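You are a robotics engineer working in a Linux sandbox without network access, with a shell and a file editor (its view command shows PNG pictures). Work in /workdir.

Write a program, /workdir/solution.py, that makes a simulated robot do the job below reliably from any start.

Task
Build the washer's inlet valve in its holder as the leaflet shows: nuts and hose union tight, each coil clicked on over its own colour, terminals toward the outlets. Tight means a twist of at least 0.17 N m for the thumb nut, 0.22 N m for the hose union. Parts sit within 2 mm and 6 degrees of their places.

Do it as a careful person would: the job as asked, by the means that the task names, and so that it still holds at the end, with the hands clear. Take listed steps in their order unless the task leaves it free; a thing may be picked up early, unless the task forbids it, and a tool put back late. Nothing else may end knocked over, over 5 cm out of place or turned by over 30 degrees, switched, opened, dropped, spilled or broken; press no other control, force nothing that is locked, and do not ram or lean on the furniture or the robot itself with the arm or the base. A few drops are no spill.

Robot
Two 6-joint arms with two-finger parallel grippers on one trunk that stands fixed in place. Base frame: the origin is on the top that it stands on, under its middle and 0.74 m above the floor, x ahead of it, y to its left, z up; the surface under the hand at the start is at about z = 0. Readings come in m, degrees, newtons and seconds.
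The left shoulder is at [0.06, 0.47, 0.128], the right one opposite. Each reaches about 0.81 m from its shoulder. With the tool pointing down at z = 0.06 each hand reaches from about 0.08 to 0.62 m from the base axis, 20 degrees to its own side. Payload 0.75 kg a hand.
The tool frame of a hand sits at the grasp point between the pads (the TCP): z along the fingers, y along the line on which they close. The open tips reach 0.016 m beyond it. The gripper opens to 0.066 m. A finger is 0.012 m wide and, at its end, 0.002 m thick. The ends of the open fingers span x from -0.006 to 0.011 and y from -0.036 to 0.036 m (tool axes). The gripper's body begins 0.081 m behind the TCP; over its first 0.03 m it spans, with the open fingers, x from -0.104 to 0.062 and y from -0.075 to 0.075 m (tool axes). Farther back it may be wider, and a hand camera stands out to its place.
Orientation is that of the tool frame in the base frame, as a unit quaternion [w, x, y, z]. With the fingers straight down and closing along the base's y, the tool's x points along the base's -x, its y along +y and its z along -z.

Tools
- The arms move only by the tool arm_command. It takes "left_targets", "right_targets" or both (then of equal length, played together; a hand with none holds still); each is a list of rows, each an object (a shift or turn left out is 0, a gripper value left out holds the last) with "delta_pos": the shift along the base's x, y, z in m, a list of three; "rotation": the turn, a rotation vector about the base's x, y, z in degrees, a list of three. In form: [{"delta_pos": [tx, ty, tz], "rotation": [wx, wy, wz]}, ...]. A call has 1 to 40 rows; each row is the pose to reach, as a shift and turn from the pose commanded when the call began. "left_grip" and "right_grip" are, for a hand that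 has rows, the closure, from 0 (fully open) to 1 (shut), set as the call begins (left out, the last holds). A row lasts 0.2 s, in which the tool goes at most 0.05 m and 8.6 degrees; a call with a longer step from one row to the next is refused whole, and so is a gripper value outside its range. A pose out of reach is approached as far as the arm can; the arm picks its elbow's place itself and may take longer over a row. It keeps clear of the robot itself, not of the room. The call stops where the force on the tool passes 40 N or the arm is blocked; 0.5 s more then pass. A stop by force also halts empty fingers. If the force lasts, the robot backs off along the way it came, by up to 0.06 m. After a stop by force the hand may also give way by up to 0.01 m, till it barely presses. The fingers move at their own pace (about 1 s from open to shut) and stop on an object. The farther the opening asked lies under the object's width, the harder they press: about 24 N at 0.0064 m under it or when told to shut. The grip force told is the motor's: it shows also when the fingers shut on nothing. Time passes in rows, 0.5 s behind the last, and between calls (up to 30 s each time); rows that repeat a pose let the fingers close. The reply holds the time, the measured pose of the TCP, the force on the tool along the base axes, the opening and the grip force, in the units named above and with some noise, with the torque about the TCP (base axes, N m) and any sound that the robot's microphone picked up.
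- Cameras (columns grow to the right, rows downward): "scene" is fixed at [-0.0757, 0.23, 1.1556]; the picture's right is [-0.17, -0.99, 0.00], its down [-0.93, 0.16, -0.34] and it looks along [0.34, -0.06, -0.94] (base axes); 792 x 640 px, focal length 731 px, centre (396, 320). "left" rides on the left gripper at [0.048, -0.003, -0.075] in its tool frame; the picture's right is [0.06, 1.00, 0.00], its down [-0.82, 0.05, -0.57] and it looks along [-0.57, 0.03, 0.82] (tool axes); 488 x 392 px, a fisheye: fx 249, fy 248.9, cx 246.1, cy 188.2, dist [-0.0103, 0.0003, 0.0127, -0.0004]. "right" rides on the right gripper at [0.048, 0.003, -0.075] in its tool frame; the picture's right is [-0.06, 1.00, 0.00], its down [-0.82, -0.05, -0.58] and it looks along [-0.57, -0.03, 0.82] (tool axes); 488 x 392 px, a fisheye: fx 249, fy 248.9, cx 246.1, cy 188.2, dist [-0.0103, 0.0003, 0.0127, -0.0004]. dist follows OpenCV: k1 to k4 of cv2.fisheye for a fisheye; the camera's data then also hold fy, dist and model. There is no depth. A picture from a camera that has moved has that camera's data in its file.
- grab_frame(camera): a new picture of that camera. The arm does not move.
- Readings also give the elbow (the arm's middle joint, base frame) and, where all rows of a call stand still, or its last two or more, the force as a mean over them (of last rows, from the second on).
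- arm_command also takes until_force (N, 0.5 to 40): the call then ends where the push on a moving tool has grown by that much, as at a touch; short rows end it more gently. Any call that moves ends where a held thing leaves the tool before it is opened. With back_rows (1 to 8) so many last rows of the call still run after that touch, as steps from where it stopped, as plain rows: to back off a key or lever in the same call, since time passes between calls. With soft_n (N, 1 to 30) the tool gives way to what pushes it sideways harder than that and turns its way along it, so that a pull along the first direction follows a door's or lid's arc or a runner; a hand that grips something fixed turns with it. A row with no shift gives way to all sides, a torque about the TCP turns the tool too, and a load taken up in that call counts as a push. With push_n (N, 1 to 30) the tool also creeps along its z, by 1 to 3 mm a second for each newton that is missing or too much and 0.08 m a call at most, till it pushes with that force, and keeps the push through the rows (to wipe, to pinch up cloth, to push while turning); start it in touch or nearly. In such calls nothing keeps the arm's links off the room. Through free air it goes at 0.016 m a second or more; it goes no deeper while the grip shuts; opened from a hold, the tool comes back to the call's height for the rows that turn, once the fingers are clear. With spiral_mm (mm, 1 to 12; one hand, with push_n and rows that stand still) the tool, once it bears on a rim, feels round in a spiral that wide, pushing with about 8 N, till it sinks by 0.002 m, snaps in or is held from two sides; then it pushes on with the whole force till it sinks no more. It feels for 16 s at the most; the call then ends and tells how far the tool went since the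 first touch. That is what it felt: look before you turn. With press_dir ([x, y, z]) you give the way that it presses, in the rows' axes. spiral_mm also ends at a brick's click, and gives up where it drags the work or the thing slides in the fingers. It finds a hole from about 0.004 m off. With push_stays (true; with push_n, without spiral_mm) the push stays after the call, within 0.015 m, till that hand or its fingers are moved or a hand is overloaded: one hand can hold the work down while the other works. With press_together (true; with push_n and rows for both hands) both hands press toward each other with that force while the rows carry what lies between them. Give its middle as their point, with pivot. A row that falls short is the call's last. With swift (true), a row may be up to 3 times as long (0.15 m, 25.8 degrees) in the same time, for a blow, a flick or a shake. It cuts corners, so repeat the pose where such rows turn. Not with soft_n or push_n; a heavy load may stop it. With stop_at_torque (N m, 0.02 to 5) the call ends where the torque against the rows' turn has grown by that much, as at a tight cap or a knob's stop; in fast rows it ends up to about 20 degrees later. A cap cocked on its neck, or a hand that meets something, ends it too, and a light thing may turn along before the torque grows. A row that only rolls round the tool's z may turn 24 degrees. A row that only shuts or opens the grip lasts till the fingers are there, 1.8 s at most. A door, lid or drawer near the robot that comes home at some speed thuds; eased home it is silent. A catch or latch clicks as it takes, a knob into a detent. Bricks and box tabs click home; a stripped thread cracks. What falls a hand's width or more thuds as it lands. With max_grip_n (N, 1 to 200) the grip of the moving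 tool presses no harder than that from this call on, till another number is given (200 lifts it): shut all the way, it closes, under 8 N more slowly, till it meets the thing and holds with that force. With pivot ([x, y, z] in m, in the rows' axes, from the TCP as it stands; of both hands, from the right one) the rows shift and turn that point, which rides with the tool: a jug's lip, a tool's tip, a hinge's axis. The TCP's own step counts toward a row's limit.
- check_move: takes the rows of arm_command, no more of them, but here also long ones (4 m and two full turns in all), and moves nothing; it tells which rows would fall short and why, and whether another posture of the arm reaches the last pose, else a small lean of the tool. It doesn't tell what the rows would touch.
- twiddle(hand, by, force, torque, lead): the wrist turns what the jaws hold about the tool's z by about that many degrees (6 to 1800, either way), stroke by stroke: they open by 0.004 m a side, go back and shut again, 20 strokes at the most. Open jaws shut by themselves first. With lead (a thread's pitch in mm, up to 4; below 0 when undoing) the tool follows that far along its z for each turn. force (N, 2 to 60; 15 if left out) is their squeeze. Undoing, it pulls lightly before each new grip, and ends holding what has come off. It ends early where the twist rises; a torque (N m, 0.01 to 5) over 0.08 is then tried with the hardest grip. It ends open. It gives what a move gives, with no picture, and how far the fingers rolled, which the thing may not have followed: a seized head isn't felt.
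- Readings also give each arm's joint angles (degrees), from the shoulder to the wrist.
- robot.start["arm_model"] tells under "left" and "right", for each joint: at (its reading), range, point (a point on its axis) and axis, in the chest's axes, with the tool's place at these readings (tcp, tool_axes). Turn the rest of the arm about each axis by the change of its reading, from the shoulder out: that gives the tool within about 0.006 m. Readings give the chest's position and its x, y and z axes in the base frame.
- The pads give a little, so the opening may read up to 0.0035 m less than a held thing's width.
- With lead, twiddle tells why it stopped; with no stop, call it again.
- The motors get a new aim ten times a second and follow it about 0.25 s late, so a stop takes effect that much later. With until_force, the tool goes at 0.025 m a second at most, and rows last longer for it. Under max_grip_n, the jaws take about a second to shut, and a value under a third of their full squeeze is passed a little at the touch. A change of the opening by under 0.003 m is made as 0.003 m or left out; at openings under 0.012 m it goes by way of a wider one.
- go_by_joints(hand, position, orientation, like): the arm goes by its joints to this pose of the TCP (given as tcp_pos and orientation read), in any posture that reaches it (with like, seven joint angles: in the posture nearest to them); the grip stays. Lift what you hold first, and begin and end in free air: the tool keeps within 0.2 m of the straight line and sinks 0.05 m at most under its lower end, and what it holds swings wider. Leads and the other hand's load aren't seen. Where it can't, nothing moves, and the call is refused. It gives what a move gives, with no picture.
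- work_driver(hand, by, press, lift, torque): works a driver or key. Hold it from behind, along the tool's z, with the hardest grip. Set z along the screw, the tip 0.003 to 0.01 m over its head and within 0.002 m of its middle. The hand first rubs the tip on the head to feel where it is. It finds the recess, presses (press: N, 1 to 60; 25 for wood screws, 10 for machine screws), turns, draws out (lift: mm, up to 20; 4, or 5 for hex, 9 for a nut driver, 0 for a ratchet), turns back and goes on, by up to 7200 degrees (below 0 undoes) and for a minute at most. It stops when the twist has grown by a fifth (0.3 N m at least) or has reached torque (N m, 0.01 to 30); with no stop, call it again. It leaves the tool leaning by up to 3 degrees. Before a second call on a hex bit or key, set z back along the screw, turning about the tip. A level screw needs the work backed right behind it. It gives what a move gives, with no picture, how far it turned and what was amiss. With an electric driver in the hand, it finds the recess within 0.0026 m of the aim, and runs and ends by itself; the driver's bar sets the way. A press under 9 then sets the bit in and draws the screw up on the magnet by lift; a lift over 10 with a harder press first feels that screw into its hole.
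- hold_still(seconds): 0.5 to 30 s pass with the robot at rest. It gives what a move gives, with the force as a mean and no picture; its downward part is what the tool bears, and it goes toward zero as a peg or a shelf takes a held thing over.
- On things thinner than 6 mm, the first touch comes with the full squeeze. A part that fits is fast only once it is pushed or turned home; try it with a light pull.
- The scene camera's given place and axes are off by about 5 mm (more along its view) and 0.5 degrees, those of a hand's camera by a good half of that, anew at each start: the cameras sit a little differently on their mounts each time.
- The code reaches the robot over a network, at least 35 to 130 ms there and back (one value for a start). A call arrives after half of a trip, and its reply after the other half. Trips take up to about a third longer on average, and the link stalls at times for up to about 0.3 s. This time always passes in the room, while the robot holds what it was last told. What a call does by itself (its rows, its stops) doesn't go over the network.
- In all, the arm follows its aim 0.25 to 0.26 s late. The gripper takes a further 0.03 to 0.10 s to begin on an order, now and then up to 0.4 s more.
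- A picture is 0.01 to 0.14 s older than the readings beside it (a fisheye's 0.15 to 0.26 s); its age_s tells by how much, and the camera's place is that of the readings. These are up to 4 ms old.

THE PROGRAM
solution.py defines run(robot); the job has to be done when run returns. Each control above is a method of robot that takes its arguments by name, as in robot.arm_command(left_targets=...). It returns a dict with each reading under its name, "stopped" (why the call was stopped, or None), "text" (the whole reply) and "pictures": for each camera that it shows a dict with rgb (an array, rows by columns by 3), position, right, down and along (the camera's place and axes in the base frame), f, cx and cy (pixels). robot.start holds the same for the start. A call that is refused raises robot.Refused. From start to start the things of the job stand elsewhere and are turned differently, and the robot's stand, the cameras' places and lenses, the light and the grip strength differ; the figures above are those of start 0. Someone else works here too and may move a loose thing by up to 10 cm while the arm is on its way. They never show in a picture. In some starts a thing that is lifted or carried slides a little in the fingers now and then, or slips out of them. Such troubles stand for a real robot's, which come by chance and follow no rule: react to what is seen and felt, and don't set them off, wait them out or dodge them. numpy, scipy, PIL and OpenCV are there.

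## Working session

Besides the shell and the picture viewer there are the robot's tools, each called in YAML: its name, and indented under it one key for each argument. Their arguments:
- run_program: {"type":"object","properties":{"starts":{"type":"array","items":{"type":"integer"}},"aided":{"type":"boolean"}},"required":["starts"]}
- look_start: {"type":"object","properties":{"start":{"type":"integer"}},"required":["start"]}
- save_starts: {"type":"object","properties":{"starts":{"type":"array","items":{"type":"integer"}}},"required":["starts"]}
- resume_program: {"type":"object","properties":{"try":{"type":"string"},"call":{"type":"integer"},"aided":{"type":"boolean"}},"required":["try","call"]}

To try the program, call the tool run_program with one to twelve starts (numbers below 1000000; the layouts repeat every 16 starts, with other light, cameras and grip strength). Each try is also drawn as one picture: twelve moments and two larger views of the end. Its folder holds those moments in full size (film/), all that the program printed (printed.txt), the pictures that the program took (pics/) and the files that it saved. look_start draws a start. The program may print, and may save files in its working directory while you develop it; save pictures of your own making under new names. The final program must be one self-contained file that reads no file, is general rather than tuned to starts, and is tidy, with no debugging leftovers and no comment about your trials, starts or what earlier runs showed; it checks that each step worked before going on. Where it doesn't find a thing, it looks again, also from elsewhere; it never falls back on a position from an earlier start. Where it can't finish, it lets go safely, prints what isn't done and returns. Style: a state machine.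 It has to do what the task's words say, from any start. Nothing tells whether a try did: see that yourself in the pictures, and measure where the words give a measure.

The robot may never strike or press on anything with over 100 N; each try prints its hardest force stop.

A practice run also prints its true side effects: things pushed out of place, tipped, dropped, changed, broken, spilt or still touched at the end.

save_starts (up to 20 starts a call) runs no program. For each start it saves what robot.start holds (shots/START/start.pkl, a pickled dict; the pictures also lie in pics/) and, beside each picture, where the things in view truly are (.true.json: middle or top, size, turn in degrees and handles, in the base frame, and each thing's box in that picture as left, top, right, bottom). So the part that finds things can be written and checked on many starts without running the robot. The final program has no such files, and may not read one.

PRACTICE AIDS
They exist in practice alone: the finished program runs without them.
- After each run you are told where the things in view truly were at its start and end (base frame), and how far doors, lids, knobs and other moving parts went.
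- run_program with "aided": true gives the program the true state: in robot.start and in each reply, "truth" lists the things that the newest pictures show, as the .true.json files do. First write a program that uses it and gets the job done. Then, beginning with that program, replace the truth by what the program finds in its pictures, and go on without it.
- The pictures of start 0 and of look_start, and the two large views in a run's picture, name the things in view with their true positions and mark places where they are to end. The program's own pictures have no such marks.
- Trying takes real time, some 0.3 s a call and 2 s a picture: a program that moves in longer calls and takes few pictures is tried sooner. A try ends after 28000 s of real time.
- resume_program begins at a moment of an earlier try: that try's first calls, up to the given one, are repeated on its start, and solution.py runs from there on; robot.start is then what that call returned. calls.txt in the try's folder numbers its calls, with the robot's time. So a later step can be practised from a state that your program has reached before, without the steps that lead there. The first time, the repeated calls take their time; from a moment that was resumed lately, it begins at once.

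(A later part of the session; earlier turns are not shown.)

```bash
cd /workdir && cat src/a_head.py src/d_arm.py
```

```text
"""Builds the washer's inlet valve in its holder."""
import copy
import re
from functools import cached_property

import cv2
import numpy as np
from scipy.spatial.transform import Rotation

MM = 1e-3
DEG = np.pi / 180
EX, EY, EZ = np.eye(3)


# ---------------------------------------------------------------- geometry

def turn(vector):
    """Rotation matrix of a rotation vector in radians."""
    return cv2.Rodrigues(np.asarray(vector, float))[0]


def turn_vector(matrix):
    return Rotation.from_matrix(matrix).as_rotvec()


def squared_up(matrix):
    u, _, v = np.linalg.svd(matrix)
    return u @ v


def unit(vector):
    return vector / np.linalg.norm(vector, axis=-1, keepdims=True)


def wrapped(angle, period=2 * np.pi):
    return (angle + period / 2) % period - period / 2


class Pose:
    """A place and its axes; a @ b chains poses, a(points) maps points out of the frame."""

    def __init__(self, p=(0, 0, 0), R=None):
        self.p = np.array(p, float)
        self.R = np.eye(3) if R is None else np.array(R, float)

    def __matmul__(self, other):
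        return Pose(self.p + self.R @ other.p, self.R @ other.R)

    def __call__(self, points):
        return np.asarray(points) @ self.R.T + self.p

    @property
    def inverse(self):
        return Pose(-self.R.T @ self.p, self.R.T)

    @property
    def yaw(self):
        return np.arctan2(self.R[1, 0], self.R[0, 0])

    @property
    def tilt(self):
        return np.arccos(np.clip(self.R[2, 2], -1, 1))

    def moved(self, shift=(0, 0, 0), rotation=(0, 0, 0)):
        """Shifted, and turned about its own origin, along the outer axes."""
        return Pose(self.p + shift, turn(rotation) @ self.R)

    def raised(self, height):
        return Pose(self.p + height * EZ, self.R)

    def way_to(self, other):
        return np.r_[other.p - self.p, turn_vector(other.R @ self.R.T)]


def upright(x, y, z=0.0, yaw=0.0):
    return Pose((x, y, z), turn(yaw * EZ))


# ---------------------------------------------------------------- arms

class Trouble(Exception):
    """A step did not work out."""


class OutOfReach(Trouble):
    pass


POINTING_DOWN = np.diag([-1.0, 1.0, -1.0])


def hand_axes(yaw, pitch=0.0):
    """Fingers down with the camera looking along the heading yaw; pitch swings the tips that way."""
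    return turn(yaw * EZ) @ turn(-pitch * EY) @ POINTING_DOWN


def heading_and_lean(axes):
    swing = np.cross(-EZ, axes[:, 2])
    lean = swing / np.sinc(np.arccos(np.clip(-axes[2, 2], -1, 1)) / np.pi)
    return Pose(R=turn(-lean) @ axes @ POINTING_DOWN).yaw, lean


def as_row(way):
    return {"delta_pos": way[:3].tolist(), "rotation": np.degrees(way[3:]).tolist()}


class Chain:
    """The kinematics of an arm's six moving joints."""

    def __init__(self, model, chest):
        self.used = [i for i, (low, high) in enumerate(model["range"]) if high > low]
        self.start = np.radians(model["at"])[self.used]
        self.limits = np.radians(model["range"])[self.used]
        self.points = chest(np.array(model["point"])[self.used])
        self.axes = unit(np.array(model["axis"], float)[self.used]) @ chest.R.T
        self.tool = chest @ Pose(model["tcp"], squared_up(np.array(model["tool_axes"]).T))
        self.screw = np.sign(self.axes[5] @ self.tool.R[:, 2])      # the way in which the last joint drives a screw in
        self.points[5], self.axes[5] = self.tool.p, self.screw * self.tool.R[:, 2]

    def corrected(self, offsets, shift, lean):
        """The same arm with its joints reading low by offsets, and its foot shifted and leaning."""
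        shoulder = Pose(self.points[1])
        foot = shoulder.moved(shift, lean) @ shoulder.inverse
        other = copy.copy(self)
        other.start, other.points = self.start - offsets, foot(self.points)
        other.axes, other.tool = self.axes @ foot.R.T, foot @ self.tool
        return other

    def links(self, joints):
        moved, points, axes = Pose(), [], []
        for point, axis, angle in zip(self.points, self.axes, joints - self.start):
            points.append(moved(point))
            axes.append(moved.R @ axis)
            rotation = turn(axis * angle)
            moved = moved @ Pose(point - rotation @ point, rotation)
        return moved @ self.tool, np.array(points), np.array(axes)

    def pose(self, joints):
        return self.links(joints)[0]

    def jacobian(self, joints, held=Pose()):
        tool, points, axes = self.links(joints)
        pose = tool @ held
        return pose, np.vstack([np.cross(axes, pose.p - points).T, axes.T])

    def solve(self, goal, joints):
        for _ in range(25):
            pose, jacobian = self.jacobian(joints)
            way = pose.way_to(goal)
            if np.abs(way).max() < 1e-6:
                return joints
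            step = np.linalg.solve(jacobian.T @ jacobian + 1e-7 * np.eye(6), jacobian.T @ way)
            joints = joints + step * min(1, 0.3 / np.abs(step).max())
        raise OutOfReach("a pose is out of reach")


class Arm:
    """One arm. Poses are true ones: the joints' offsets and friction are allowed for here."""

    BAND = np.array([0.22, 0.62, 0.36, 0.28, 0.33, 0.28]) * DEG     # lead at which friction lets a joint go
    WIDEST = 0.066
    ELBOW = np.array([20, 165]) * DEG

    def __init__(self, robot, side):
        start = robot.start
        self.robot, self.side = robot, side
        chest = Pose(start["chest position"], np.array(start["chest axes"]).T)
        self.chain = self.told = Chain(start["arm_model"][side], chest)
        self.shoulder = self.told.points[1]
        self.wrist = self.told.tool.inverse(self.told.points[4]) * EZ       # in the tool's frame
        straight = np.r_[self.told.start[:2], self.ELBOW[0], self.told.start[3:]]
        self.stretch = np.linalg.norm(self.told.pose(straight)(self.wrist) - self.shoulder)
        self.read(start)
        self.mount = self.told_mount = self.pose.inverse @ camera_pose(start["pictures"][side])
        self.aim = self.told.solve(Pose(self.pose.p, POINTING_DOWN), self.joints)       # the commanded pose's joints
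        self.slack = np.zeros(6)            # aim less reading at which friction bears no load

    def read(self, reply):
        """Takes the joint angles that agree best with all of the readings."""
        joints = np.radians(reply[self.side + "_joint angles"])[self.chain.used]
        w, x, y, z = reply[self.side + "_orientation"]
        told = Pose(reply[self.side + "_tcp_pos"], Rotation.from_quat([x, y, z, w]).as_matrix())
        pose, jacobian = self.told.jacobian(joints)
        weights = np.repeat([1 / (0.06 * MM), 1 / (0.06 * DEG)], 3)
        system = np.vstack([jacobian * weights[:, None], np.eye(6) / (0.035 * DEG)])
        self.joints = joints + np.linalg.lstsq(system, np.r_[pose.way_to(told) * weights, np.zeros(6)], rcond=None)[0]
        self.opening = reply[self.side + "_opening"]
        self.reply = reply

    @property
    def pose(self):
        return self.chain.pose(self.joints)

    def azimuth(self, point):
        return np.arctan2(point[1] - self.shoulder[1], point[0] - self.shoulder[0])

    def radius(self, point):
        return np.hypot(*(point[:2] - self.shoulder[:2]))

    def view(self):
        """A picture of the hand's camera, taken once the arm has come to rest."""
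        self.wait()
        return View(self.robot.grab_frame(camera=self.side)["pictures"][self.side], self)

    def grip(self, opening):
        """Brings the fingers to an opening, or onto what lies between them."""
        self.send([self.aim] * 2, opening)

    def relax(self, opening=None):
        """Stops pushing."""
        self.send([self.joints + self.slack] * 2, opening)

    def wait(self, seconds=0.5):
        self.read(self.robot.hold_still(seconds=seconds))

    def send(self, aims, opening=None, **options):
        """Plays these joint aims as rows; tells whether they ran to their end."""
        for first in range(0, len(aims), 40):
            commanded = self.told.pose(self.aim)
            ways = [commanded.way_to(self.told.pose(aim)) for aim in aims[first:first + 40]]
            options[self.side + "_targets"] = [as_row(way) for way in ways]
            if opening is not None:
                options[self.side + "_grip"] = float(np.clip(1 - opening / self.WIDEST, 0, 1))
            self.read(self.robot.arm_command(**options))
            self.aim = aims[first + len(ways) - 1]
            if self.reply["stopped"] or "out of reach" in self.reply["text"]:
                self.aim = self.joints.copy()
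                return False
        return True

    def polar(self, pose):
        heading, lean = heading_and_lean(pose.R)
        azimuth = self.azimuth(pose.p)
        return np.r_[self.radius(pose.p), azimuth, pose.p[2], wrapped(heading - azimuth), turn(-azimuth * EZ) @ lean]

    def unpolar(self, values):
        radius, azimuth, z, heading = values[:4]
        swing = turn(azimuth * EZ)
        place = np.r_[(self.shoulder + radius * swing[:, 0])[:2], z]
        return Pose(place, swing @ turn(values[4:]) @ hand_axes(heading))

    def plan(self, goals, pace=0.035):
        """Joint readings, one a row, on a way round the shoulder through these poses."""
        joints, last, path = self.joints, self.pose, []
        for goal in goals:
            a, b = self.polar(last), self.polar(goal)
            length = np.linalg.norm([b[0] - a[0], max(a[0], b[0]) * (b[1] - a[1]), b[2] - a[2]])
            swing = abs(b[1] - a[1] + b[3] - a[3]) + np.linalg.norm(b[4:] - a[4:]) + 0.5 * abs(b[1] - a[1])
            count = int(max(length / pace, swing / (6.5 * DEG))) + 1
            for share in np.arange(1, count + 1) / count:
                joints = self.chain.solve(self.unpolar(a + share * (b - a)), joints)
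                path.append(joints)
            last = goal
        if not self.allows(np.array(path), DEG):
            raise OutOfReach("a pose is beyond the joints' range")

    def posture(self, pose):
        """The joint readings at a pose, or None where it is out of reach."""
        joints = self.chain.start
        if np.linalg.norm(pose(self.wrist) - self.shoulder) > self.stretch:
            return None
        a, b = self.polar(self.chain.pose(joints)), self.polar(pose)
        try:
            for share in (0.5, 1):
                joints = self.chain.solve(self.unpolar(a + share * (b - a)), joints)
        except OutOfReach:
            return None
        return joints if self.allows(joints, 6 * DEG) else None

    def allows(self, joints, margin):
        low, high = self.chain.limits.T.copy()
        low[2], high[2] = self.ELBOW
        return bool(((joints > low + margin) & (joints < high - margin)).all())

    def clear_rows(self, aims):
        """Asks the robot how many of these aims the arm can follow without meeting the robot itself."""
        commanded = self.told.pose(self.aim)
        rows = [as_row(commanded.way_to(self.told.pose(aim))) for aim in aims]
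        short = re.search(r"fall short: rows? (\d+)", self.robot.check_move(**{self.side + "_targets": rows})["text"])
        return int(short[1]) - 2 if short else len(aims)

    def move(self, *goals, pace=0.035, opening=None, free=True, **options):
        """Goes through these poses. free tells that nothing is touched, so that the slack can be learnt."""
        path = self.plan(goals, pace)
        before = path[-2] if len(path) > 1 else self.joints
        path = np.vstack([path[:-1], before + np.outer([0.6, 0.88, 1], path[-1] - before)])
        recent = path - np.vstack([np.tile(self.joints, (4, 1)), path])[:len(path)]
        way = np.clip(recent / (0.15 * DEG), -1, 1)
        aims = path + self.slack + way * self.BAND
        rest = path[-1] + self.slack
        if not self.send(list(aims) + [aims[-1], rest], opening, **options):
            raise Trouble("the %s arm was stopped: %s" % (self.side, self.reply["stopped"]))
        if free:
            self.slack += 0.8 * (path[-1] - self.joints) * (np.abs(way[-1]) > 0.9)

    def rolled(self, to, pace):
        """Aims that turn the last joint alone to an angle, which counts the way that drives a screw in."""
        goal = np.r_[self.aim[:5], self.chain.screw * to]
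        return list(np.linspace(self.aim, goal, int(abs(goal[5] - self.aim[5]) / pace) + 2)[1:])

    def roll_range(self):
        """The angles between which the hand can roll where it is."""
        ends = []
        for end in (-160 * DEG, 160 * DEG):
            aims = [self.aim] + self.rolled(end, 10 * DEG)
            ends.append(self.chain.screw * aims[max(self.clear_rows(aims[1:]), 0)][5])
        return ends

    def nudge(self, change):
        """Shifts some joints by a little, while friction keeps the others where they are."""
        before, way = self.joints, np.sign(change)
        peak = before + change + self.slack + way * self.BAND / 2
        self.send([peak, peak, before + change + self.slack])
        short = way * (before + change - self.joints)
        stuck = way * (self.joints - before) < 0.025 * DEG
        self.slack += way * np.where(stuck, np.maximum(0.5 * short, 0) + 0.07 * DEG, 0.5 * short)

    def dipped(self, joints, depth):
        """The joint readings at which the shoulder alone has lowered the hand by depth."""
        return joints - depth / self.chain.jacobian(joints)[1][2, 1] * np.eye(6)[1]

    def dip(self, depth):
        """Lowers the hand by the shoulder alone, so that the other joints keep their places; it presses but lightly."""
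        goal = self.dipped(self.joints, depth)
        way, extra = np.sign(goal - self.joints), 0
        while True:
            short = way @ (goal - self.joints)
            peak = goal + self.slack + way * (self.BAND + extra)
            self.send([peak - way * short * share for share in (0.6, 0.3, 0, 0)] + [peak - way * self.BAND])
            short = way @ (goal - self.joints)
            extra += min(short, 0.4 * DEG)
            if short < 0.12 * DEG or extra > 1.1 * DEG:
                break
        if short < 0.12 * DEG:
            self.slack += way * extra

    def settle(self, goal, held=Pose(), side=0.3 * MM, height=1.0 * MM, tilt=0.6 * DEG, yaw=0.8 * DEG, tries=40):
        """Nudges till the frame held (in the tool's) lies that near the goal; tells whether it does."""
        tolerance = np.array([side, side, height, tilt, tilt, yaw])
        for attempt in range(tries):
            pose, jacobian = self.chain.jacobian(self.joints, held)
            error = pose.way_to(goal) / tolerance
            if max(np.hypot(*error[:2]), abs(error[2]), np.hypot(*error[3:5]), abs(error[5])) < 1:
                self.tries = attempt  # DEV
                return True
            self.nudge(fewest_joints(jacobian / tolerance[:, None], error))
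        self.tries = tries  # DEV
        return False


def fewest_joints(jacobian, error):
    """A small joint change that brings a scaled error well under one, moving as few joints as it can."""
    def best(chosen):
        part = jacobian[:, chosen]
        change = np.zeros(6)
        change[chosen] = np.linalg.solve(part.T @ part + np.eye(len(chosen)) / (2 * DEG) ** 2, part.T @ error)
        return np.linalg.norm(error - jacobian @ change), change

    chosen = list(range(6))
    while len(chosen) > 1:
        fewer = min(([j for j in chosen if j != drop] for drop in chosen), key=lambda rest: best(rest)[0])
        if best(fewer)[0] > 0.75:
            break
        chosen = fewer
    return best(chosen)[1]
```

```bash
cd /workdir && cat src/k_job.py src/z_run.py exp/rec.py exp/x.py
```

```text
# ---------------------------------------------------------------- the job

# Poses round each shoulder: radius, azimuth, height, heading from the azimuth, pitch.
SURVEY = {
    "left": [(.45, -60, .14, 0, -20), (.5, -60, .14, -120, -20), (.4, -60, .14, -40, -20), (.4, -60, .1, 80, -20),
             (.5, -75, .14, 80, -20), (.45, -70, .08, 40, 0), (.3, -75, .14, -120, -20), (.3, -80, .09, 0, 25),
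             (.25, -90, .14, 40, -20), (.2, -105, .14, 40, -20), (.25, -60, .09, -60, 0), (.35, -45, .1, 40, 25),
             (.3, -45, .14, -40, -20), (.25, -30, .14, -80, -20), (.25, -15, .14, -120, -20),
             (.25, -15, .14, -80, -20), (.25, -15, .14, 120, -20), (.25, -30, .14, 120, -20)],
    "right": [(.45, 45, .14, 40, -20), (.5, 45, .1, 40, -20), (.5, 30, .1, 40, -20), (.4, 30, .09, 40, 25),
              (.45, 30, .1, 0, -20), (.45, 45, .1, 0, -20), (.5, 45, .1, -40, -20), (.5, 45, .14, -120, -20),
              (.55, 60, .09, 0, 25), (.5, 75, .14, -80, -20), (.45, 75, .14, -120, -20), (.3, 75, .14, -120, -20),
              (.2, 75, .14, -80, -20), (.25, 75, .14, 0, -20), (.32, 80, .14, 0, -20), (.35, 55, .09, 60, 0),
              (.3, 35, .12, -40, 0)]}
PARK = {"left": (.24, -35, .2, 0, 0), "right": (.24, 20, .2, 0, 0)}
STOCK = ((HOLDER, 1, 0), (BODY, 1, 0), (PLATE, 1, 14), (RACK, 1, 0), (SEAL, 1, 22), (COIL, 3, 0), (UNION, 1, 0),
         (NUT, 2, 0), (TUBE, 3, 0), (DIAPHRAGM, 3, 0), (STRAINER, 1, 0))      # kind, count, height it stands at (mm)
FINGERTIPS = Pose(16.5 * MM * EZ)
IN_HAND = np.array([1.5 * MM, 0.2 * MM, 2 * MM, 0.3 * DEG, 3 * DEG, 0.3 * DEG])     # along the tool's axes


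def round_shoulder(arm, radius, azimuth, z, heading, pitch):
    place = arm.shoulder[:2] + radius * np.array([np.cos(azimuth * DEG), np.sin(azimuth * DEG)])
    return Pose(np.r_[place, z], hand_axes((azimuth + heading) * DEG, pitch * DEG))


class Job:
    """A state machine: each state is a method that returns the next one."""

    def __init__(self, robot):
        self.robot = robot
        self.arms = [Arm(robot, side) for side in ("left", "right")]
        self.arm = self.arms[1]             # the one that works; the other is parked
        self.room, self.views, self.built = Room(), [], []
        self.todo = list(STEPS)

    def run(self):
        state = self.survey
        while state:
            checkpoint(self, state)  # DEV
            state = state()

    # ------------------------------------------------------------ moving about

    def use(self, arm):
        if arm is not self.arm:
            self.travel(round_shoulder(self.arm, *PARK[self.arm.side]))
            arm.read(self.arm.reply)
            self.arm = arm

    def travel(self, goal, hang=20 * MM, **options):
        """Goes to a pose over the top of everything; hang is how far the hand or its load reaches under the TCP."""
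        arm = self.arm
        height = max([0.05] + [thing.top for thing in self.built]) + 14 * MM + hang

        def over(pose):
            for pull in np.arange(0, 0.1, 0.01):
                place = arm.polar(pose)
                place[0], place[2] = place[0] + pull * np.sign(0.4 - place[0]), max(place[2], height)
                if arm.posture(arm.unpolar(place)) is not None:
                    break
            return arm.unpolar(place)

        arm.move(over(arm.pose), over(goal), goal, **options)

    # ------------------------------------------------------------ states

    def survey(self):
        for arm in self.arms:
            self.use(arm)
            for place in SURVEY[arm.side]:
                arm.move(round_shoulder(arm, *place))
                self.views.append(arm.view())
        say("matches", calibrate(self.arms, self.views))  # DEV
        return self.take_stock

    def take_stock(self):
        maps = EdgeMaps(self.views, (-0.03, -0.45), (0.66, 0.54))
        things = self.room.things
        for kind, count, z in STOCK:
            things += find(kind, maps, count, z * MM, things)
        (rack,), (seal,), (plate,) = (self.room.of_kind(kind) for kind in (RACK, SEAL, PLATE))
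        along = unit((rack.pose.p - seal.pose.p) * (1, 1, 0))
        for offset in (47, 87, 127):
            pose = Pose(seal.pose.p + along * offset * MM - 17 * MM * EZ)
            things.append(fit(PLUNGER, pose, best_views(PLUNGER, pose, self.views), reaches=(2, 1.5, 1.5)))
        things.append(Thing(STAND, plate.pose))
        self.room.map_table(self.views)
        for thing in things: say(thing)  # DEV
        return self.choose

    def choose(self):
        if not self.todo:
            return None
        self.step = step = self.todo[0]
        self.grip = grip = GRIPS[step.kind]
        goal = self.seat()
        loose = [thing for thing in self.room.of_kind(step.kind) if thing not in self.built]
        if step.kind is COIL:
            loose = [thing for thing in loose if coil_colour(thing.colour) == self.ring_colour(step)]
        self.thing = thing = min(loose, key=lambda thing: np.linalg.norm(thing.pose.p - goal.p))
        found = sorted((route for arm in self.arms for route in routes(arm, self.room, thing, goal, grip)),
                       key=lambda route: route.cost)
        if step.kind in (NUT, UNION, COIL) and not (found and found[0].cost < 2.5):
            giver, taker = sorted(self.arms, key=lambda arm: arm.radius(goal.p), reverse=True)
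            found = sorted(found + relays(giver, taker, self.room, thing, goal, grip), key=lambda route: route.cost + route.relay)
        self.route = found[0]
        self.turned = goal.inverse @ self.route.goal
        say("==", step.name, self.route.arm.side, self.route.cost, "relay" * self.route.relay, self.route.goal.p, self.route.goal.yaw / DEG, heading_and_lean(self.route.hold.R)[1] / DEG)  # DEV
        return self.take

    def ring_colour(self, step):
        body = self.built[0]
        spots = [(step.seat.p[0] + a * MM, -22 * MM, 15.2 * MM) for a in (-1.5, 0, 1.5)]
        return coil_colour(colour_of(body, body.views, spots))

    def seat(self):
        if self.step.kind is BODY:
            return self.room.of_kind(HOLDER)[0].pose @ BODY_IN_HOLDER
        return self.built[0].pose @ self.step.seat

    def others(self, thing):
        return [other for other in self.room.things if other is not thing
                and np.linalg.norm(other.pose.p - thing.pose.p) < other.kind.radius + thing.kind.radius + 0.05]

    def take(self):
        route, thing, grip = self.route, self.thing, self.grip
        self.use(route.arm)
        arm, kind = self.arm, thing.kind
        rise = kind.height - grip.span[0] + 8 * MM
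        self.travel((route.start @ route.hold).raised(rise), opening=grip.width + 2 * PICK_GAP)
        seen = fit(kind, route.start, [arm.view()], blockers=self.others(thing))
        say("look", seen, "off", route.start.way_to(seen.pose))  # DEV
        tool = seen.pose @ route.hold
        arm.move(tool, pace=0.012)
        arm.settle(tool, side=0.6 * MM, height=0.7 * MM)
        say("settled", arm.tries, tool.way_to(arm.pose))  # DEV
        arm.grip(grip.shut)
        seen = fit(kind, seen.pose, [arm.view()], blockers=self.others(thing))
        self.held = arm.pose.inverse @ seen.pose
        say("gripped", arm.opening, arm.reply[arm.side + "_grasp_force"], seen, "held-nominal", route.hold.inverse.way_to(self.held))  # DEV
        arm.move(arm.pose.raised(0.02), pace=0.008)
        return self.carry

    def look_at_load(self, view):
        seen = fit(self.thing.kind, view.tool @ self.held, [view], IN_HAND, axes=view.tool.R)
        say("in hand", seen.support, self.arm.opening, self.held.way_to(view.tool.inverse @ seen.pose))  # DEV
        return seen

    def carry(self):
        arm, step = self.arm, self.step
        self.look_at_load(arm.view())
        hang = arm.pose.p[2] - (arm.pose @ self.held).p[2]
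        if self.route.relay:
            self.travel(self.route.goal.raised(8 * MM) @ self.held.inverse, hang)
            return self.set_down
        self.travel((self.seat() @ self.turned).raised(step.entry + 8 * MM) @ self.held.inverse, hang)
        view = arm.view()
        load = self.look_at_load(view)
        if self.built:
            body = self.built[0]
            seen = fit(BODY, body.pose, [view], np.array([1 * MM, 1 * MM, 0.1 * MM, 0.03 * DEG, 0.03 * DEG, 0.5 * DEG]), (2, 1.5, 1.5), [load] + self.built[1:])
            say("body", seen.support, body.pose.way_to(seen.pose))  # DEV
            body.pose = seen.pose
        return self.put_in

    def lower(self, seat, most=13 * MM):
        """Lowers the load toward a seat till it is there or bears on something; tells how far above it it is."""
        arm, slack, lead = self.arm, self.arm.slack.copy(), 7 * MM
        height = (arm.pose @ self.held).p[2] - seat.p[2]
        while lead <= most:
            before = height
            arm.move(seat.raised(max(height, 3 * MM) - lead) @ self.held.inverse, pace=0.004, free=False)
            height = (arm.pose @ self.held).p[2] - seat.p[2]
            say("down", lead, seat.way_to(arm.pose @ self.held), arm.reply[arm.side + "_wrist_force"])  # DEV
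            if before - height < 1.5 * MM:
                lead += 3 * MM
                if height < 1 * MM:
                    break
        return height

    def set_down(self):
        self.look_at_load(self.arm.view())
        self.lower(self.route.goal)
        self.release()
        self.thing.pose = fit(self.thing.kind, self.route.goal, [self.arm.view()], reaches=(8, 6, 4, 3, 2, 1.5)).pose
        say("relayed", self.route.goal.way_to(self.thing.pose))  # DEV
        return self.choose

    def put_in(self):
        arm, step = self.arm, self.step
        seat = self.seat() @ self.turned
        inside = arm.chain.solve(seat.raised(step.entry - 1 * MM) @ self.held.inverse, arm.joints)
        hover = arm.chain.pose(arm.dipped(inside, -3 * MM)) @ self.held
        arm.move(hover @ self.held.inverse, pace=0.005)
        arm.settle(hover, self.held, side=0.35 * MM, yaw=(0.3 if step.kind.period else 3) * DEG)
        say("hover", arm.tries, seat.way_to(arm.pose @ self.held))  # DEV
        arm.dip((arm.pose @ self.held).p[2] - seat.p[2] - step.entry + 4 * MM)
        say("dip", seat.way_to(arm.pose @ self.held), arm.reply[arm.side + "_wrist_force"])  # DEV
        self.lower(seat.raised(THREADS[step.kind][0] if step.kind in THREADS else 0), most=10 * MM if step.kind in THREADS else 13 * MM)
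        return self.screw if self.grip.turns else self.press if step.kind is COIL else self.let_go

    def regrip(self, angle, height):
        """Opens, rolls back to an angle and takes hold again, with the fingertips that far above the seat."""
        arm = self.arm
        arm.relax(self.grip.width + 2 * PLACE_GAP)
        arm.send(arm.rolled(angle, 20 * DEG))
        tips = Pose(self.seat().p + height * EZ, hand_axes(heading_and_lean(arm.pose.R)[0]))
        arm.settle(tips, FINGERTIPS, side=0.7 * MM, yaw=5 * DEG)
        arm.grip(0)
        say("regrip", arm.tries, (arm.pose @ FINGERTIPS).p * 1000 - self.seat().p * 1000, arm.opening)  # DEV

    def screw(self):
        arm, lowest = self.arm, self.grip.span[0]
        rise, pitch, tight = THREADS[self.thing.kind]
        first, last = arm.roll_range()
        say("range", first / DEG, last / DEG)  # DEV
        for _ in range(14):
            before = arm.joints[5]
            free = arm.send(arm.rolled(last, 12 * DEG), stop_at_torque=0.6 * tight)
            rise = max(rise - pitch * abs(arm.joints[5] - before) / (2 * np.pi), 0)
            say("stroke", free, (arm.joints[5] - before) / DEG, (arm.pose @ FINGERTIPS).p * 1000 - self.seat().p * 1000, arm.opening, arm.reply[arm.side + "_torque"], extra(arm))  # DEV
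            self.regrip(first, lowest + rise)
            if not free and not arm.send(arm.rolled(first + 32 * DEG, 4 * DEG), stop_at_torque=tight + 0.03):
                say("tight", (arm.chain.screw * arm.joints[5] - first) / DEG, extra(arm))  # DEV
                self.regrip(first, lowest + rise)
                arm.send(arm.rolled(first + 24 * DEG, 4 * DEG), stop_at_torque=1.5 * tight)
                say("tighter", (arm.chain.screw * arm.joints[5] - first) / DEG, extra(arm))  # DEV
                break
        return self.let_go

    def press(self):
        arm = self.arm
        row = as_row(np.zeros(6))
        arm.read(self.robot.arm_command(**{arm.side + "_targets": [row] * 15}, push_n=25))
        say("press", self.seat().way_to(arm.pose @ self.held), arm.reply[arm.side + "_wrist_force"], extra(arm))  # DEV
        arm.wait(1)
        say("after", self.seat().way_to(arm.pose @ self.held), arm.reply[arm.side + "_wrist_force"])  # DEV
        arm.aim = arm.joints + arm.slack
        return self.let_go

    def release(self):
        arm = self.arm
        arm.move(arm.pose, free=False)
        arm.grip(self.grip.width + 2 * PLACE_GAP)
        top = max([thing.top for thing in self.built] + [(arm.pose @ self.held).p[2] + self.thing.kind.height])
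        arm.move(arm.pose.raised(top + 10 * MM - (arm.pose @ FINGERTIPS).p[2]), pace=0.008)

    def let_go(self):
        arm, thing = self.arm, self.thing
        self.look_at_load(arm.view())
        self.release()
        arm.grip(0.05)
        views = [arm.view()]
        seat = self.seat() @ self.turned
        if thing.kind is BODY:
            for yaw, pitch in ((-60, 0), (50, -15), (-130, 0)):
                self.travel(Pose(seat((0, 15 * MM, 0.09)), hand_axes(yaw * DEG, pitch * DEG)), opening=0.066)
                views.append(arm.view())
        thing.pose, thing.views = seat, views
        seen = fit(thing.kind, seat, views, np.array([3 * MM, 3 * MM, 3 * MM, 1 * DEG, 1 * DEG, 3 * DEG]), blockers=self.others(thing))
        say("placed", seen, seat.way_to(seen.pose))  # DEV
        if thing.kind is BODY:
            thing.pose = fit(BODY, seen.pose, views, blockers=self.others(thing)).pose
        self.built.append(thing)
        self.todo.pop(0)
        return self.choose


def run(robot):
    Job(robot).run()


# ---- development recorder
import pickle as _pk, traceback as _tb, time as _time, io as _io, glob as _glob, sys as _sys
RESUME = None   # (run folder, checkpoint number)
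STOP = None     # stop when this many steps are built
class Rec:
    def __init__(s, robot):
        s._r = robot; s.start = robot.start; s.Refused = robot.Refused; s.log = []; s.n = 0; s.t = 0
    def __getattr__(s, name):
        f = getattr(s._r, name)
        def g(**k):
            r = f(**k); s.n += 1; s.t = r.get('time_s', s.t)
            s.log.append({'n': s.n, 'call': name, 'args': k, 'reply': r}); return r
        return g
    def note(s, **k): s.log.append({'n': s.n, 'call': 'note', **k})
    def save(s): _pk.dump({'start': s.start, 'log': s.log}, open('log.pkl', 'wb'))
def _fmt(x):
    if isinstance(x, Thing): return '%s %s y%.1f s%.2f' % (x.kind.name, np.round(x.pose.p * 1000, 1), x.pose.yaw / DEG, x.support)
    if isinstance(x, np.ndarray) and x.shape == (6,): return '[%.1f %.1f %.1f | %.1f %.1f %.1f]' % (*(x[:3] * 1000), *np.degrees(x[3:]))
    if isinstance(x, (float, np.floating)): return '%.4g' % x if abs(x) < .1 else '%.2f' % x
    return str(x)
def say(*a): print('%d/%.0f' % (REC.n, REC.t), *map(_fmt, a), flush=True)
def extra(arm): return [line[:90] for line in arm.reply["text"].split("\n") if not line.startswith(("left", "right", "chest", "time"))]
class _P(_pk.Pickler):
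    def persistent_id(s, o):
        if o is REC: return ('rec',)
        if isinstance(o, type) and globals().get(o.__name__) is o and o.__module__ == Pose.__module__: return ('g', o.__name__)
        if isinstance(o, Kind): return ('g', next(k for k, v in globals().items() if v is o))
        if isinstance(o, Step) and o in STEPS: return ('step', STEPS.index(o))
        if isinstance(o, Grip): return ('grip', next(k for k, v in globals().items() if isinstance(v, Kind) and GRIPS.get(v) is o))
        if isinstance(o, View):
            if not hasattr(o, 'file'):
                o.file = 'view%d_%d.pkl' % (REC.n, id(o)); d = {k: v for k, v in o.__dict__.items() if k not in ('image', 'clear', 'arm')}
                _P(open(o.file, 'wb')).dump((o.arm.side, d))
            return ('view', o.file)
    def reducer_override(s, o):
        if not isinstance(o, type) and type(o).__module__ == Pose.__module__ and hasattr(o, '__dict__') and not callable(type(o).__dict__.get('__get__')) and type(o).__name__ in globals():
            return object.__new__, (type(o),), o.__dict__
        return NotImplemented
class _U(_pk.Unpickler):
    views = {}
    def persistent_load(s, p):
        if p[0] == 'rec': return REC
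        if p[0] == 'g': return globals()[p[1]]
        if p[0] == 'step': return STEPS[p[1]]
        if p[0] == 'grip': return GRIPS[globals()[p[1]]]
        if p[1] not in _U.views:
            side, d = _U(open(_glob.glob('/workdir/runs/*/' + p[1])[0], 'rb')).load(); v = object.__new__(View); v.__dict__.update(d); v.side = side; _U.views[p[1]] = v
        return _U.views[p[1]]
def restore(folder, n):
    job, name = _U(open(_glob.glob('/workdir/runs/%s*/ck%d_*.pkl' % (folder, n))[-1], 'rb')).load()
    for v in _U.views.values(): v.arm = job.arms[v.side == 'right']
    return job, name
class Stop(BaseException): pass
def checkpoint(job, state):
    if not _glob.glob('ck%d_*.pkl' % REC.n): _P(open('ck%d_%s.pkl' % (REC.n, state.__name__), 'wb')).dump((job, state.__name__))
    if STOP is not None and len(job.built) >= STOP and state.__name__ == 'choose': raise Stop
def run(robot):
    rec = Rec(robot); globals()['REC'] = rec
    np.set_printoptions(precision=2, suppress=True, linewidth=200)
    try:
        if RESUME:
            job, name = restore(*RESUME); rec.n = RESUME[1]; job.survey = getattr(job, name); globals().get('patch', id)(job); job.run()
        else: main(rec)
    except Stop: pass
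    except Exception: print(_tb.format_exc()[-1500:])
    rec.save()
RESUME=('016_start17',652); STOP=17
def patch(job):
    for arm, off, dp in zip(job.arms, ([.57,-.57,-.34],[-.69,-.57,.34]), ([-1.1,1.3,0],[-.8,-1.8,0])):
        c = arm.told.pose(arm.aim)
        for ch in (arm.told, arm.chain):
            ch.screw = np.sign(ch.axes[5] @ ch.tool.R[:, 2]); ch.points[5], ch.axes[5] = ch.tool.p, ch.screw * ch.tool.R[:, 2]
        new = arm.told.solve(Pose(c.p + np.array(dp)*MM, c.R @ turn(np.array(off)*DEG)), arm.aim)
        arm.slack += new - arm.aim; arm.aim = new
```

```bash
cd /workdir && cat src/b_shapes.py src/c_view.py src/e_calib.py src/f_kinds.py
```

```text
# ---------------------------------------------------------------- shapes (given in mm)

class Ring:
    """A level circle that hides nothing, such as the rim of a hole."""

    def __init__(self, radius, z, x=0.0, y=0.0):
        self.radius, self.centre = radius * MM, np.array([x, y, z]) * MM

    def edges(self, eye, step):
        return circle_points(self.centre, self.radius, EX, EY, step)

    def hides(self, eye, points):
        return np.zeros(len(points), bool)

    def distance(self, points):
        return np.full(len(points), np.inf)


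class Box:
    """A block, with its upright edges rounded off by corner; rims names the faces that show level edges."""

    def __init__(self, xs, ys, zs, corner=0.0, rims=(0, 1)):
        self.low, self.high = np.sort(np.array([xs, ys, zs]) * MM, axis=1).T
        self.corner, self.rims = corner * MM, rims

    def edges(self, eye, step):
        (x0, y0, z0), (x1, y1, z1), trim = self.low, self.high, self.corner
        ends = [] if trim else [((x, y, z0), (x, y, z1)) for x in (x0, x1) for y in (y0, y1)]
        for z in np.array([z0, z1])[list(self.rims)]:
            ends += [((x0 + trim, y, z), (x1 - trim, y, z)) for y in (y0, y1)]
            ends += [((x, y0 + trim, z), (x, y1 - trim, z)) for x in (x0, x1)]
        return joined([line_points(np.array(start), np.array(end), step) for start, end in ends])

    def hides(self, eye, points):
        ray = points - eye + 1e-12
        a, b = (self.low + SKIN - eye) / ray, (self.high - SKIN - eye) / ray
        enter, leave = np.minimum(a, b).max(1), np.maximum(a, b).min(1)
        return (enter < leave) & (enter < 1) & (leave > 0)

    def distance(self, points):
        return signed_distance(np.maximum(self.low - points, points - self.high))


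class Rod:
    """A cylinder along z (or along y, at height y then); rims names the ends that show an edge."""

    def __init__(self, radius, span, x=0.0, y=0.0, rims=(0, 1), along_y=False, sides=True):
        self.radius, self.span, self.rims, self.sides = radius * MM, np.array(span) * MM, rims, sides
        self.u, self.v, self.axis = (EX, EZ, EY) if along_y else (EX, EY, EZ)
        self.foot = (x * self.u + y * self.v) * MM

    def edges(self, eye, step):
        found = [circle_points(self.foot + self.span[i] * self.axis, self.radius, self.u, self.v, step)
                 for i in self.rims]
        a, b = (eye - self.foot) @ self.u, (eye - self.foot) @ self.v
        if self.sides and np.hypot(a, b) > 1.5 * self.radius:
            spread = np.arccos(self.radius / np.hypot(a, b))
            for angle in np.arctan2(b, a) + np.array([-spread, spread]):
                side = self.foot + self.radius * (np.cos(angle) * self.u + np.sin(angle) * self.v)
                found.append(line_points(side + self.span[0] * self.axis, side + self.span[1] * self.axis, step))
        return joined(found)

    def hides(self, eye, points):
        axes = np.array([self.u, self.v, self.axis]).T
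        start, ray = (eye - self.foot) @ axes, (points - eye) @ axes + 1e-12
        a, b = (ray[:, :2] ** 2).sum(1), ray[:, :2] @ start[:2]
        root = b * b - a * (start[:2] @ start[:2] - (self.radius - SKIN) ** 2)
        half = np.sqrt(np.maximum(root, 0))
        low, high = (self.span.min() + SKIN - start[2]) / ray[:, 2], (self.span.max() - SKIN - start[2]) / ray[:, 2]
        enter = np.maximum((-b - half) / a, np.minimum(low, high))
        leave = np.minimum((-b + half) / a, np.maximum(low, high))
        return (root > 0) & (enter < leave) & (enter < 1) & (leave > 0)

    def distance(self, points):
        u, v, along = np.array([self.u, self.v, self.axis]) @ (points - self.foot).T
        return signed_distance(np.c_[np.hypot(u, v) - self.radius, np.maximum(self.span[0] - along, along - self.span[1])])


SKIN = 0.05 * MM


def signed_distance(beyond):
    return np.linalg.norm(np.maximum(beyond, 0), axis=1) + np.minimum(beyond.max(1), 0)


def joined(pairs):
    pairs = list(pairs) + [(np.zeros((0, 3)), np.zeros((0, 3)))]
    return np.vstack([pair[0] for pair in pairs]), np.vstack([pair[1] for pair in pairs])


def line_points(start, end, step):
    count = max(1, int(np.linalg.norm(end - start) / step + 0.377))
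    share = (np.arange(count)[:, None] + 0.5) / count
    return start + share * (end - start), np.tile(unit(end - start), (count, 1))


def circle_points(centre, radius, u, v, step):
    count = max(12, int(2 * np.pi * radius / step))
    angle = np.arange(count)[:, None] * 2 * np.pi / count
    return centre + radius * (np.cos(angle) * u + np.sin(angle) * v), np.cos(angle) * v - np.sin(angle) * u


def hidden(shape, eye, points):
    """Which points (in the shape's frame) the shape hides from the eye."""
    mask = np.zeros(len(points), bool)
    for piece in shape:
        mask |= piece.hides(eye, points)
    return mask


# ---------------------------------------------------------------- pictures

def camera_pose(picture):
    return Pose(picture["position"], squared_up(np.array([picture["right"], picture["down"], picture["along"]]).T))


class Lens:
    """Maps between a fisheye's pixels and rays in the camera's frame."""

    def __init__(self, picture):
        self.focal = np.array([picture["f"], picture["fy"]])
        self.centre = np.array([picture["cx"], picture["cy"]])
        self.dist = [float(k) for k in picture["dist"]]

    def stretch(self, angle):
        k, t = self.dist, angle * angle
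        return 1 + t * (k[0] + t * (k[1] + t * (k[2] + t * k[3])))

    def pixels(self, points):
        off = np.hypot(points[..., 0], points[..., 1]) + 1e-12
        angle = np.minimum(np.arctan2(off, points[..., 2]), 1.5)
        return points[..., :2] * (angle * self.stretch(angle) / off)[..., None] * self.focal + self.centre

    def rays(self, pixels):
        flat = (np.asarray(pixels, float) - self.centre) / self.focal
        off = np.linalg.norm(flat, axis=-1, keepdims=True) + 1e-12
        angle = off
        for _ in range(8):
            angle = off / self.stretch(angle)
        return np.concatenate([flat * np.sin(angle) / off, np.cos(angle)], -1)


FINGER = ([(-0.6, 0, 16.5), (7.9, 0, 16.5), (7.9, 1.2, 16.5), (15.5, 23, -28), (15.5, 60, -28), (0, 70, -90),
           (-40, 0, -110), (-26.5, 6, -56), (-7, 0.3, -2)],
          [(27.5, 5.5, -46), (29.5, 21, -49), (27, 26, -56), (0, 50, -90), (0, 5.5, -90)])     # outlines, in mm


class View:
    """A picture of a hand's camera, with the arm's readings at that time."""

    def __init__(self, picture, arm):
        self.arm, self.joints, self.opening = arm, arm.joints, arm.opening
        self.lens, self.rgb = Lens(picture), picture["rgb"]
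        self.place()

    def place(self):
        """Works out where the camera truly was, by the arm's present calibration."""
        self.tool = self.arm.chain.pose(self.joints)
        self.pose = self.tool @ self.arm.mount
        self.__dict__.pop("clear", None)

    @cached_property
    def image(self):
        return cv2.GaussianBlur(self.rgb.astype(np.float32), (0, 0), 0.6)

    @cached_property
    def clear(self):
        """1 where neither a finger nor the lens's rim hides the scene."""
        mask = np.zeros(self.rgb.shape[:2], np.uint8)
        cv2.circle(mask, tuple(int(c) for c in self.lens.centre), int(1.04 * self.lens.focal[0]), 1, -1)
        for outline in FINGER:
            corners = np.array(outline) * MM + (0, self.opening / 2, 0)
            points = np.vstack([line_points(a, b, 3 * MM)[0] for a, b in zip(corners, np.roll(corners, -1, 0))])
            for side in (-1, 1):
                pixels = self.lens.pixels(self.arm.mount.inverse(points * (1, side, 1)))
                cv2.fillPoly(mask, [pixels.round().astype(np.int32)], 0)
        return cv2.erode(mask, np.ones((7, 7)), borderValue=0).astype(np.float32)

    def pixels(self, points):
        return self.lens.pixels((np.asarray(points) - self.pose.p) @ self.pose.R)


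def sample(image, pixels, how=cv2.INTER_LINEAR):
    """An image's values at a table of pixels (rows by columns by 2)."""
    return cv2.remap(image, pixels.astype(np.float32), None, how)


# ---------------------------------------------------------------- calibration on the table's texture

CELL = 0.7 * MM
PATCH = 20


def table_colour(views):
    """The table fills most of the views, so its colour is their usual one."""
    return np.median(np.vstack([view.image[::4, ::4][view.clear[::4, ::4] > 0] for view in views]), 0)


def table_mask(view):
    """1 at the pixels that show the bare table, in light or shade."""
    red, green, blue = np.moveaxis(np.log((view.image + 3) / view.arm.table_colour), 2, 0)
    tint = np.log(view.arm.table_colour[2] / view.arm.table_colour[0])
    bare = (blue - red > -0.55 * tint) & (blue - red < 0.6) & (blue - green < 0.35) & (blue - green > -0.15) & (blue > -0.8)
    return bare.astype(np.float32)


class TableMap:
    """The table's fine texture in a view, as seen from straight above on a grid that all views share."""

    SIZE = 640

    def __init__(self, view):
        middle = view.pose.p + 0.3 * view.pose.p[2] * view.pose.R[:, 2]
        self.corner = np.round(middle[:2] / CELL).astype(int) - self.SIZE // 2
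        x, y = np.meshgrid(*(CELL * (self.corner[:, None] + np.arange(self.SIZE))), indexing="ij")
        points = np.stack([x, y, 0 * x], -1)
        pixels = view.pixels(points)
        bare = cv2.erode(table_mask(view), np.ones((7, 7))) * view.clear
        sharp = ((points - view.pose.p) ** 2).sum(2) < 0.45 * view.pose.p[2]
        self.valid = ((sample(bare, pixels) > 0.99) & sharp).astype(np.float32)
        shade = sample(np.log(view.image.sum(2) + 1), pixels) * self.valid
        fine, coarse = (cv2.GaussianBlur(shade, (0, 0), s) / (cv2.GaussianBlur(self.valid, (0, 0), s) + 1e-6)
                        for s in (1.2, 5))
        self.texture = (fine - coarse) * self.valid
        self.cover = cv2.blur(self.valid, (2 * PATCH + 1,) * 2)

    def covers(self, cell, margin):
        i, j = cell - self.corner
        return min(i, j) >= margin and max(i, j) < self.SIZE - margin and self.cover[i, j] > 0.97

    def patch(self, cell, half):
        i, j = cell - self.corner
        return self.texture[i - half:i + half + 1, j - half:j + half + 1]


def peak_offset(before, at, after):
    return 0.5 * (before - after) / np.minimum(before - 2 * at + after, -1e-9)


def match_table(views, search):
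    """Pairs of views, and their pairs of rays, that show the same spot of the table."""
    maps, pairs, rays = [TableMap(view) for view in views], [], []
    low, high = np.min([m.corner for m in maps], 0), np.max([m.corner for m in maps], 0) + TableMap.SIZE
    for cell in np.stack(np.meshgrid(*map(np.arange, low, high, (30, 30))), -1).reshape(-1, 2):
        seen = [k for k, m in enumerate(maps) if m.covers(cell, PATCH + search)]
        if len(seen) < 2:
            continue
        spot = np.r_[cell * CELL, 0]
        a = min(seen, key=lambda k: np.linalg.norm(views[k].pose.p - spot))
        for b in seen:
            if b == a:
                continue
            score = cv2.matchTemplate(maps[b].patch(cell, PATCH + search), maps[a].patch(cell, PATCH),
                                      cv2.TM_CCOEFF_NORMED)
            i, j = np.unravel_index(score.argmax(), score.shape)
            if score[i, j] > 0.55 and 0 < min(i, j) and max(i, j) < 2 * search:
                shift = [i + peak_offset(*score[i - 1:i + 2, j]), j + peak_offset(*score[i, j - 1:j + 2]), search]
                pairs.append((a, b))
                rays.append((views[a].pose.inverse(spot), views[b].pose.inverse(spot + (np.array(shift) - search) * CELL)))
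    return np.array(pairs), unit(np.array(rays).reshape(-1, 2, 3))


def match_equations(poses, pairs, rays, scale):
    """Normal equations for small moves of the cameras that bring matched rays together, and the misses in pixels."""
    places, axes = np.array([pose.p for pose in poses]), np.array([pose.R for pose in poses])

    def misses(moves):
        p = [places[pairs[:, k]] + moves[6 * k:6 * k + 3] for k in (0, 1)]
        R = [(turn(moves[6 * k + 3:6 * k + 6]) @ axes)[pairs[:, k]] for k in (0, 1)]
        ray = np.einsum("nij,nj->ni", R[0], rays[:, 0])
        spots = p[0] - ray * (p[0][:, 2:] / ray[:, 2:])
        return 250 * (unit(np.einsum("nji,nj->ni", R[1], spots - p[1])) - rays[:, 1])

    miss = misses(np.zeros(12))
    slopes = np.stack([(misses(1e-6 * e) - miss) / 1e-6 for e in np.eye(12)], -1)
    jacobian = np.zeros((len(pairs), 3, len(poses), 6))
    for k in (0, 1):
        jacobian[np.arange(len(pairs)), :, pairs[:, k]] = slopes[..., 6 * k:6 * k + 6]
    jacobian, size = jacobian.reshape(miss.size, -1), np.linalg.norm(miss, axis=1)
    weighted = jacobian.T / np.repeat(0.3 ** 2 * (1 + (size / scale) ** 2), 3)
    return weighted @ jacobian, weighted @ miss.ravel(), size


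ARM_ERRORS = np.r_[[2 * DEG] * 6, [2 * MM] * 3, [0.3 * DEG] * 2, [3 * MM] * 3, [0.3 * DEG] * 3]
READING_ERRORS = np.repeat([0.15 * MM, 0.05 * DEG], 3)


def with_errors(arm, errors):
    """The chain and the camera's mount under errors of the joints, of the foot and of the mount."""
    chain = arm.told.corrected(errors[:6], errors[6:9], np.r_[errors[9:11], 0])
    return chain, arm.told_mount.moved(errors[11:14], errors[14:])


def calibrate(arms, views):
    """Corrects the arms' chains and mounts so that all views agree; returns each arm's count of good matches."""
    for arm in arms:
        arm.table_colour = table_colour([view for view in views if view.arm is arm])
    count = len(ARM_ERRORS)
    owner = np.array([arms.index(view.arm) for view in views])
    spread = np.r_[np.tile(ARM_ERRORS, len(arms)), np.tile(READING_ERRORS, len(views))]
    values = np.zeros(len(spread))
    errors, wobble = values[:count * len(arms)].reshape(-1, count), values[count * len(arms):].reshape(-1, 6)

    def cameras(change):
        settings = [with_errors(arm, own + change) for arm, own in zip(arms, errors)]
        return [settings[k][0].pose(view.joints) @ settings[k][1] for view, k in zip(views, owner)]

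    for search, noise in ((48, 1.5), (10, 0.7), (4, 0.4)):
        pairs, rays = match_table(views, search)
        if len(pairs) < 30:
            return [0] * len(arms)
        poses = cameras(0)
        effect = np.zeros((len(views), 6, len(arms), count))
        for column, change in enumerate(1e-6 * np.eye(count)):
            effect[np.arange(len(views)), :, owner, column] = [a.way_to(b) / 1e-6 for a, b in zip(poses, cameras(change))]
        effect = np.hstack([effect.reshape(wobble.size, -1), np.eye(wobble.size)])
        for scale in np.geomspace(search / 2, noise, 10):
            poses = [pose.moved(way[:3], way[3:]) for pose, way in zip(cameras(0), wobble)]
            normal, pull, size = match_equations(poses, pairs, rays, scale)
            values -= np.linalg.solve(effect.T @ normal @ effect + np.diag(spread ** -2),
                                      effect.T @ pull + values / spread ** 2)
        for arm, own in zip(arms, errors):
            arm.chain, arm.mount = with_errors(arm, own)
        for view in views:
            view.place()
    calibrate.info = errors, wobble, size  # DEV
    return [int(((size < 1) & (owner[pairs] == k).all(1)).sum()) for k in range(len(arms))]


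# ---------------------------------------------------------------- the things of the job

class Kind:
    """A kind of thing: its shape, the heights of its telling edges, and spots (mm) that show its colour."""

    def __init__(self, name, shape, levels, spots, period=0, step=1.5):
        self.name, self.shape, self.levels = name, shape, np.array(levels) * MM
        self.spots = np.array(spots, float) * MM
        self.period = period * DEG          # the turn after which it looks the same; 0 if round
        self.step = step * MM

    def edges(self, eye):
        """Points on the edges that it shows to the eye, and the edges' directions there."""
        points, ways = joined(piece.edges(eye, self.step) for piece in self.shape)
        shown = ~hidden(self.shape, eye, points)
        return points[shown], ways[shown]

    @cached_property
    def outline(self):
        """Points all over its edges."""
        return joined(piece.edges(EZ, 4 * MM) for piece in self.shape)[0]

    def alike(self, pose):
        """The poses in which it looks as in this one."""
        return [pose @ upright(0, 0, 0, yaw) for yaw in np.arange(0, 359 * DEG, self.period or 15 * DEG)]

    @cached_property
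    def radius(self):
        return np.hypot(*self.outline[:, :2].T).max()

    @cached_property
    def height(self):
        return self.outline[:, 2].max()


def spots_round(radius, z):
    return [(radius * np.cos(a), radius * np.sin(a), z) for a in np.arange(8) * np.pi / 4]


BORES = (-40, 0, 40)
STUDS = (-80, 80)
INLET = 62

HOLDER = Kind("holder", [Box((-118, 118), (-73, 73), (0, 11.8)), Box((-20, 20), (-71, -61), (11.8, 22))]
              + [Ring(3, 12, x, y) for x in (-100, 100) for y in (-60, 60)]
              + [Box((s * 97.7, s * 108), (-45, 15), (11.8, 24.8), rims=(1,)) for s in (-1, 1)]
              + [Box((s * 64, s * 94.7), (-15 + t * 21.5, -15 + t * 30), (11.8, 24.8), rims=(1,))
                 for s in (-1, 1) for t in (-1, 1)],
              (11.8, 24.8), [(x, y, 12) for x in (-40, 0, 40) for y in (-30, 0, 30, 55)], 360, 4)
BODY = Kind("body", [Box((-94, 94), (-18, 18), (0, 23.8), 2), Box((-16, 16), (18, 77.7), (0, 17), 2),
                     Rod(13, (17, 45.1), 0, INLET, rims=(1,)), Ring(9.3, 45.1, 0, INLET)]
            + [piece for x in BORES for piece in (
                Ring(12.1, 23.8, x), Rod(6.6, (-25.5, -18), x, 8.5, rims=(0,), along_y=True),
                Rod(5.6, (-40, -25.5), x, 8.5, rims=(0,), along_y=True))]
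            + [piece for x in STUDS for piece in (
                Box((x - 12, x + 12), (-12, 12), (23.8, 27.8), rims=(1,)), Rod(3, (27.8, 47.3), x, rims=(1,)))],
            (23.8, 45.1), [(x, y, 24) for x in (-60, -20, 20, 60) for y in (-12, 12)], 360, 2.5)
DIAPHRAGM = Kind("diaphragm", [Rod(11.5, (0, 3)), Rod(6, (3, 15.7), rims=(1,)), Ring(4, 15.7)],
                 (3, 15.7), spots_round(9.5, 3))
RACK = Kind("rack", [Box((-85, 85), (-20, 20), (0, 14))], (14,), [(x, 13, 14) for x in (-45, 0, 45)], 180, 4)
STAND = Kind("stand", [Box((s * 54, s * 66), (-24.5, 24.5), (-14, 0)) for s in (-1, 1)], (14,), [], 180, 4)
PLUNGER = Kind("plunger", [Rod(3.5, (0, 29.7), rims=(1,))], (29.7,), [(0, 0, 29.7)], step=1)
TUBE = Kind("guide tube", [Rod(11.5, (0, 4.5), rims=()), Rod(15, (4.5, 8.4)), Rod(8.65, (8.4, 41), rims=(1,))],
            (8.4, 41), spots_round(4, 42))
PLATE = Kind("clamp plate", [Box((-92.5, 92.5), (-16, 16), (0, 4), 5)] + [Ring(9.6, 4, x) for x in BORES]
             + [Ring(4, 4, x) for x in STUDS], (4,), [(x, y, 4) for x in (-60, -20, 20, 60) for y in (-9, 9)], 180, 2.5)
NUT = Kind("thumb nut", [Rod(7.6, (0, 4), rims=()), Rod(11, (4, 13.8)), Ring(3, 13.8)], (13.8,), spots_round(7, 14))
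STRAINER = Kind("strainer", [Rod(8.6, (0, 13), rims=(0,)), Rod(12, (13, 15.3)), Rod(6, (15.3, 27), rims=(1,)),
                             Ring(3.6, 27)], (15.3, 27), spots_round(9.5, 15.3))
SEAL = Kind("seal", [Rod(12, (0, 4.8)), Ring(6.8, 4.8)], (4.8,), spots_round(9.5, 5))
UNION = Kind("hose union", [Rod(17.5, (0, 19)), Rod(8.5, (19, 42.3), rims=(1,)), Ring(6.6, 42.3)],
             (19, 42.3), spots_round(14, 19))
COIL = Kind("coil", [Box((-15, 15), (-15, 15), (0, 26), 4), Ring(9.1, 26), Box((-9, 9), (-23, -15), (4, 17))],
            (17, 26), spots_round(12, 26), 360)


class Thing:
    def __init__(self, kind, pose, support=1.0):
        self.kind, self.pose, self.support = kind, pose, support

    def hides(self, eye, points):
        inward = self.pose.inverse
        return hidden(self.kind.shape, inward(eye), inward(points))

    def distance(self, points):
        points = self.pose.inverse(points)
        return np.min([piece.distance(points) for piece in self.kind.shape], 0)

    @property
    def top(self):
        return self.pose.p[2] + self.kind.height
```

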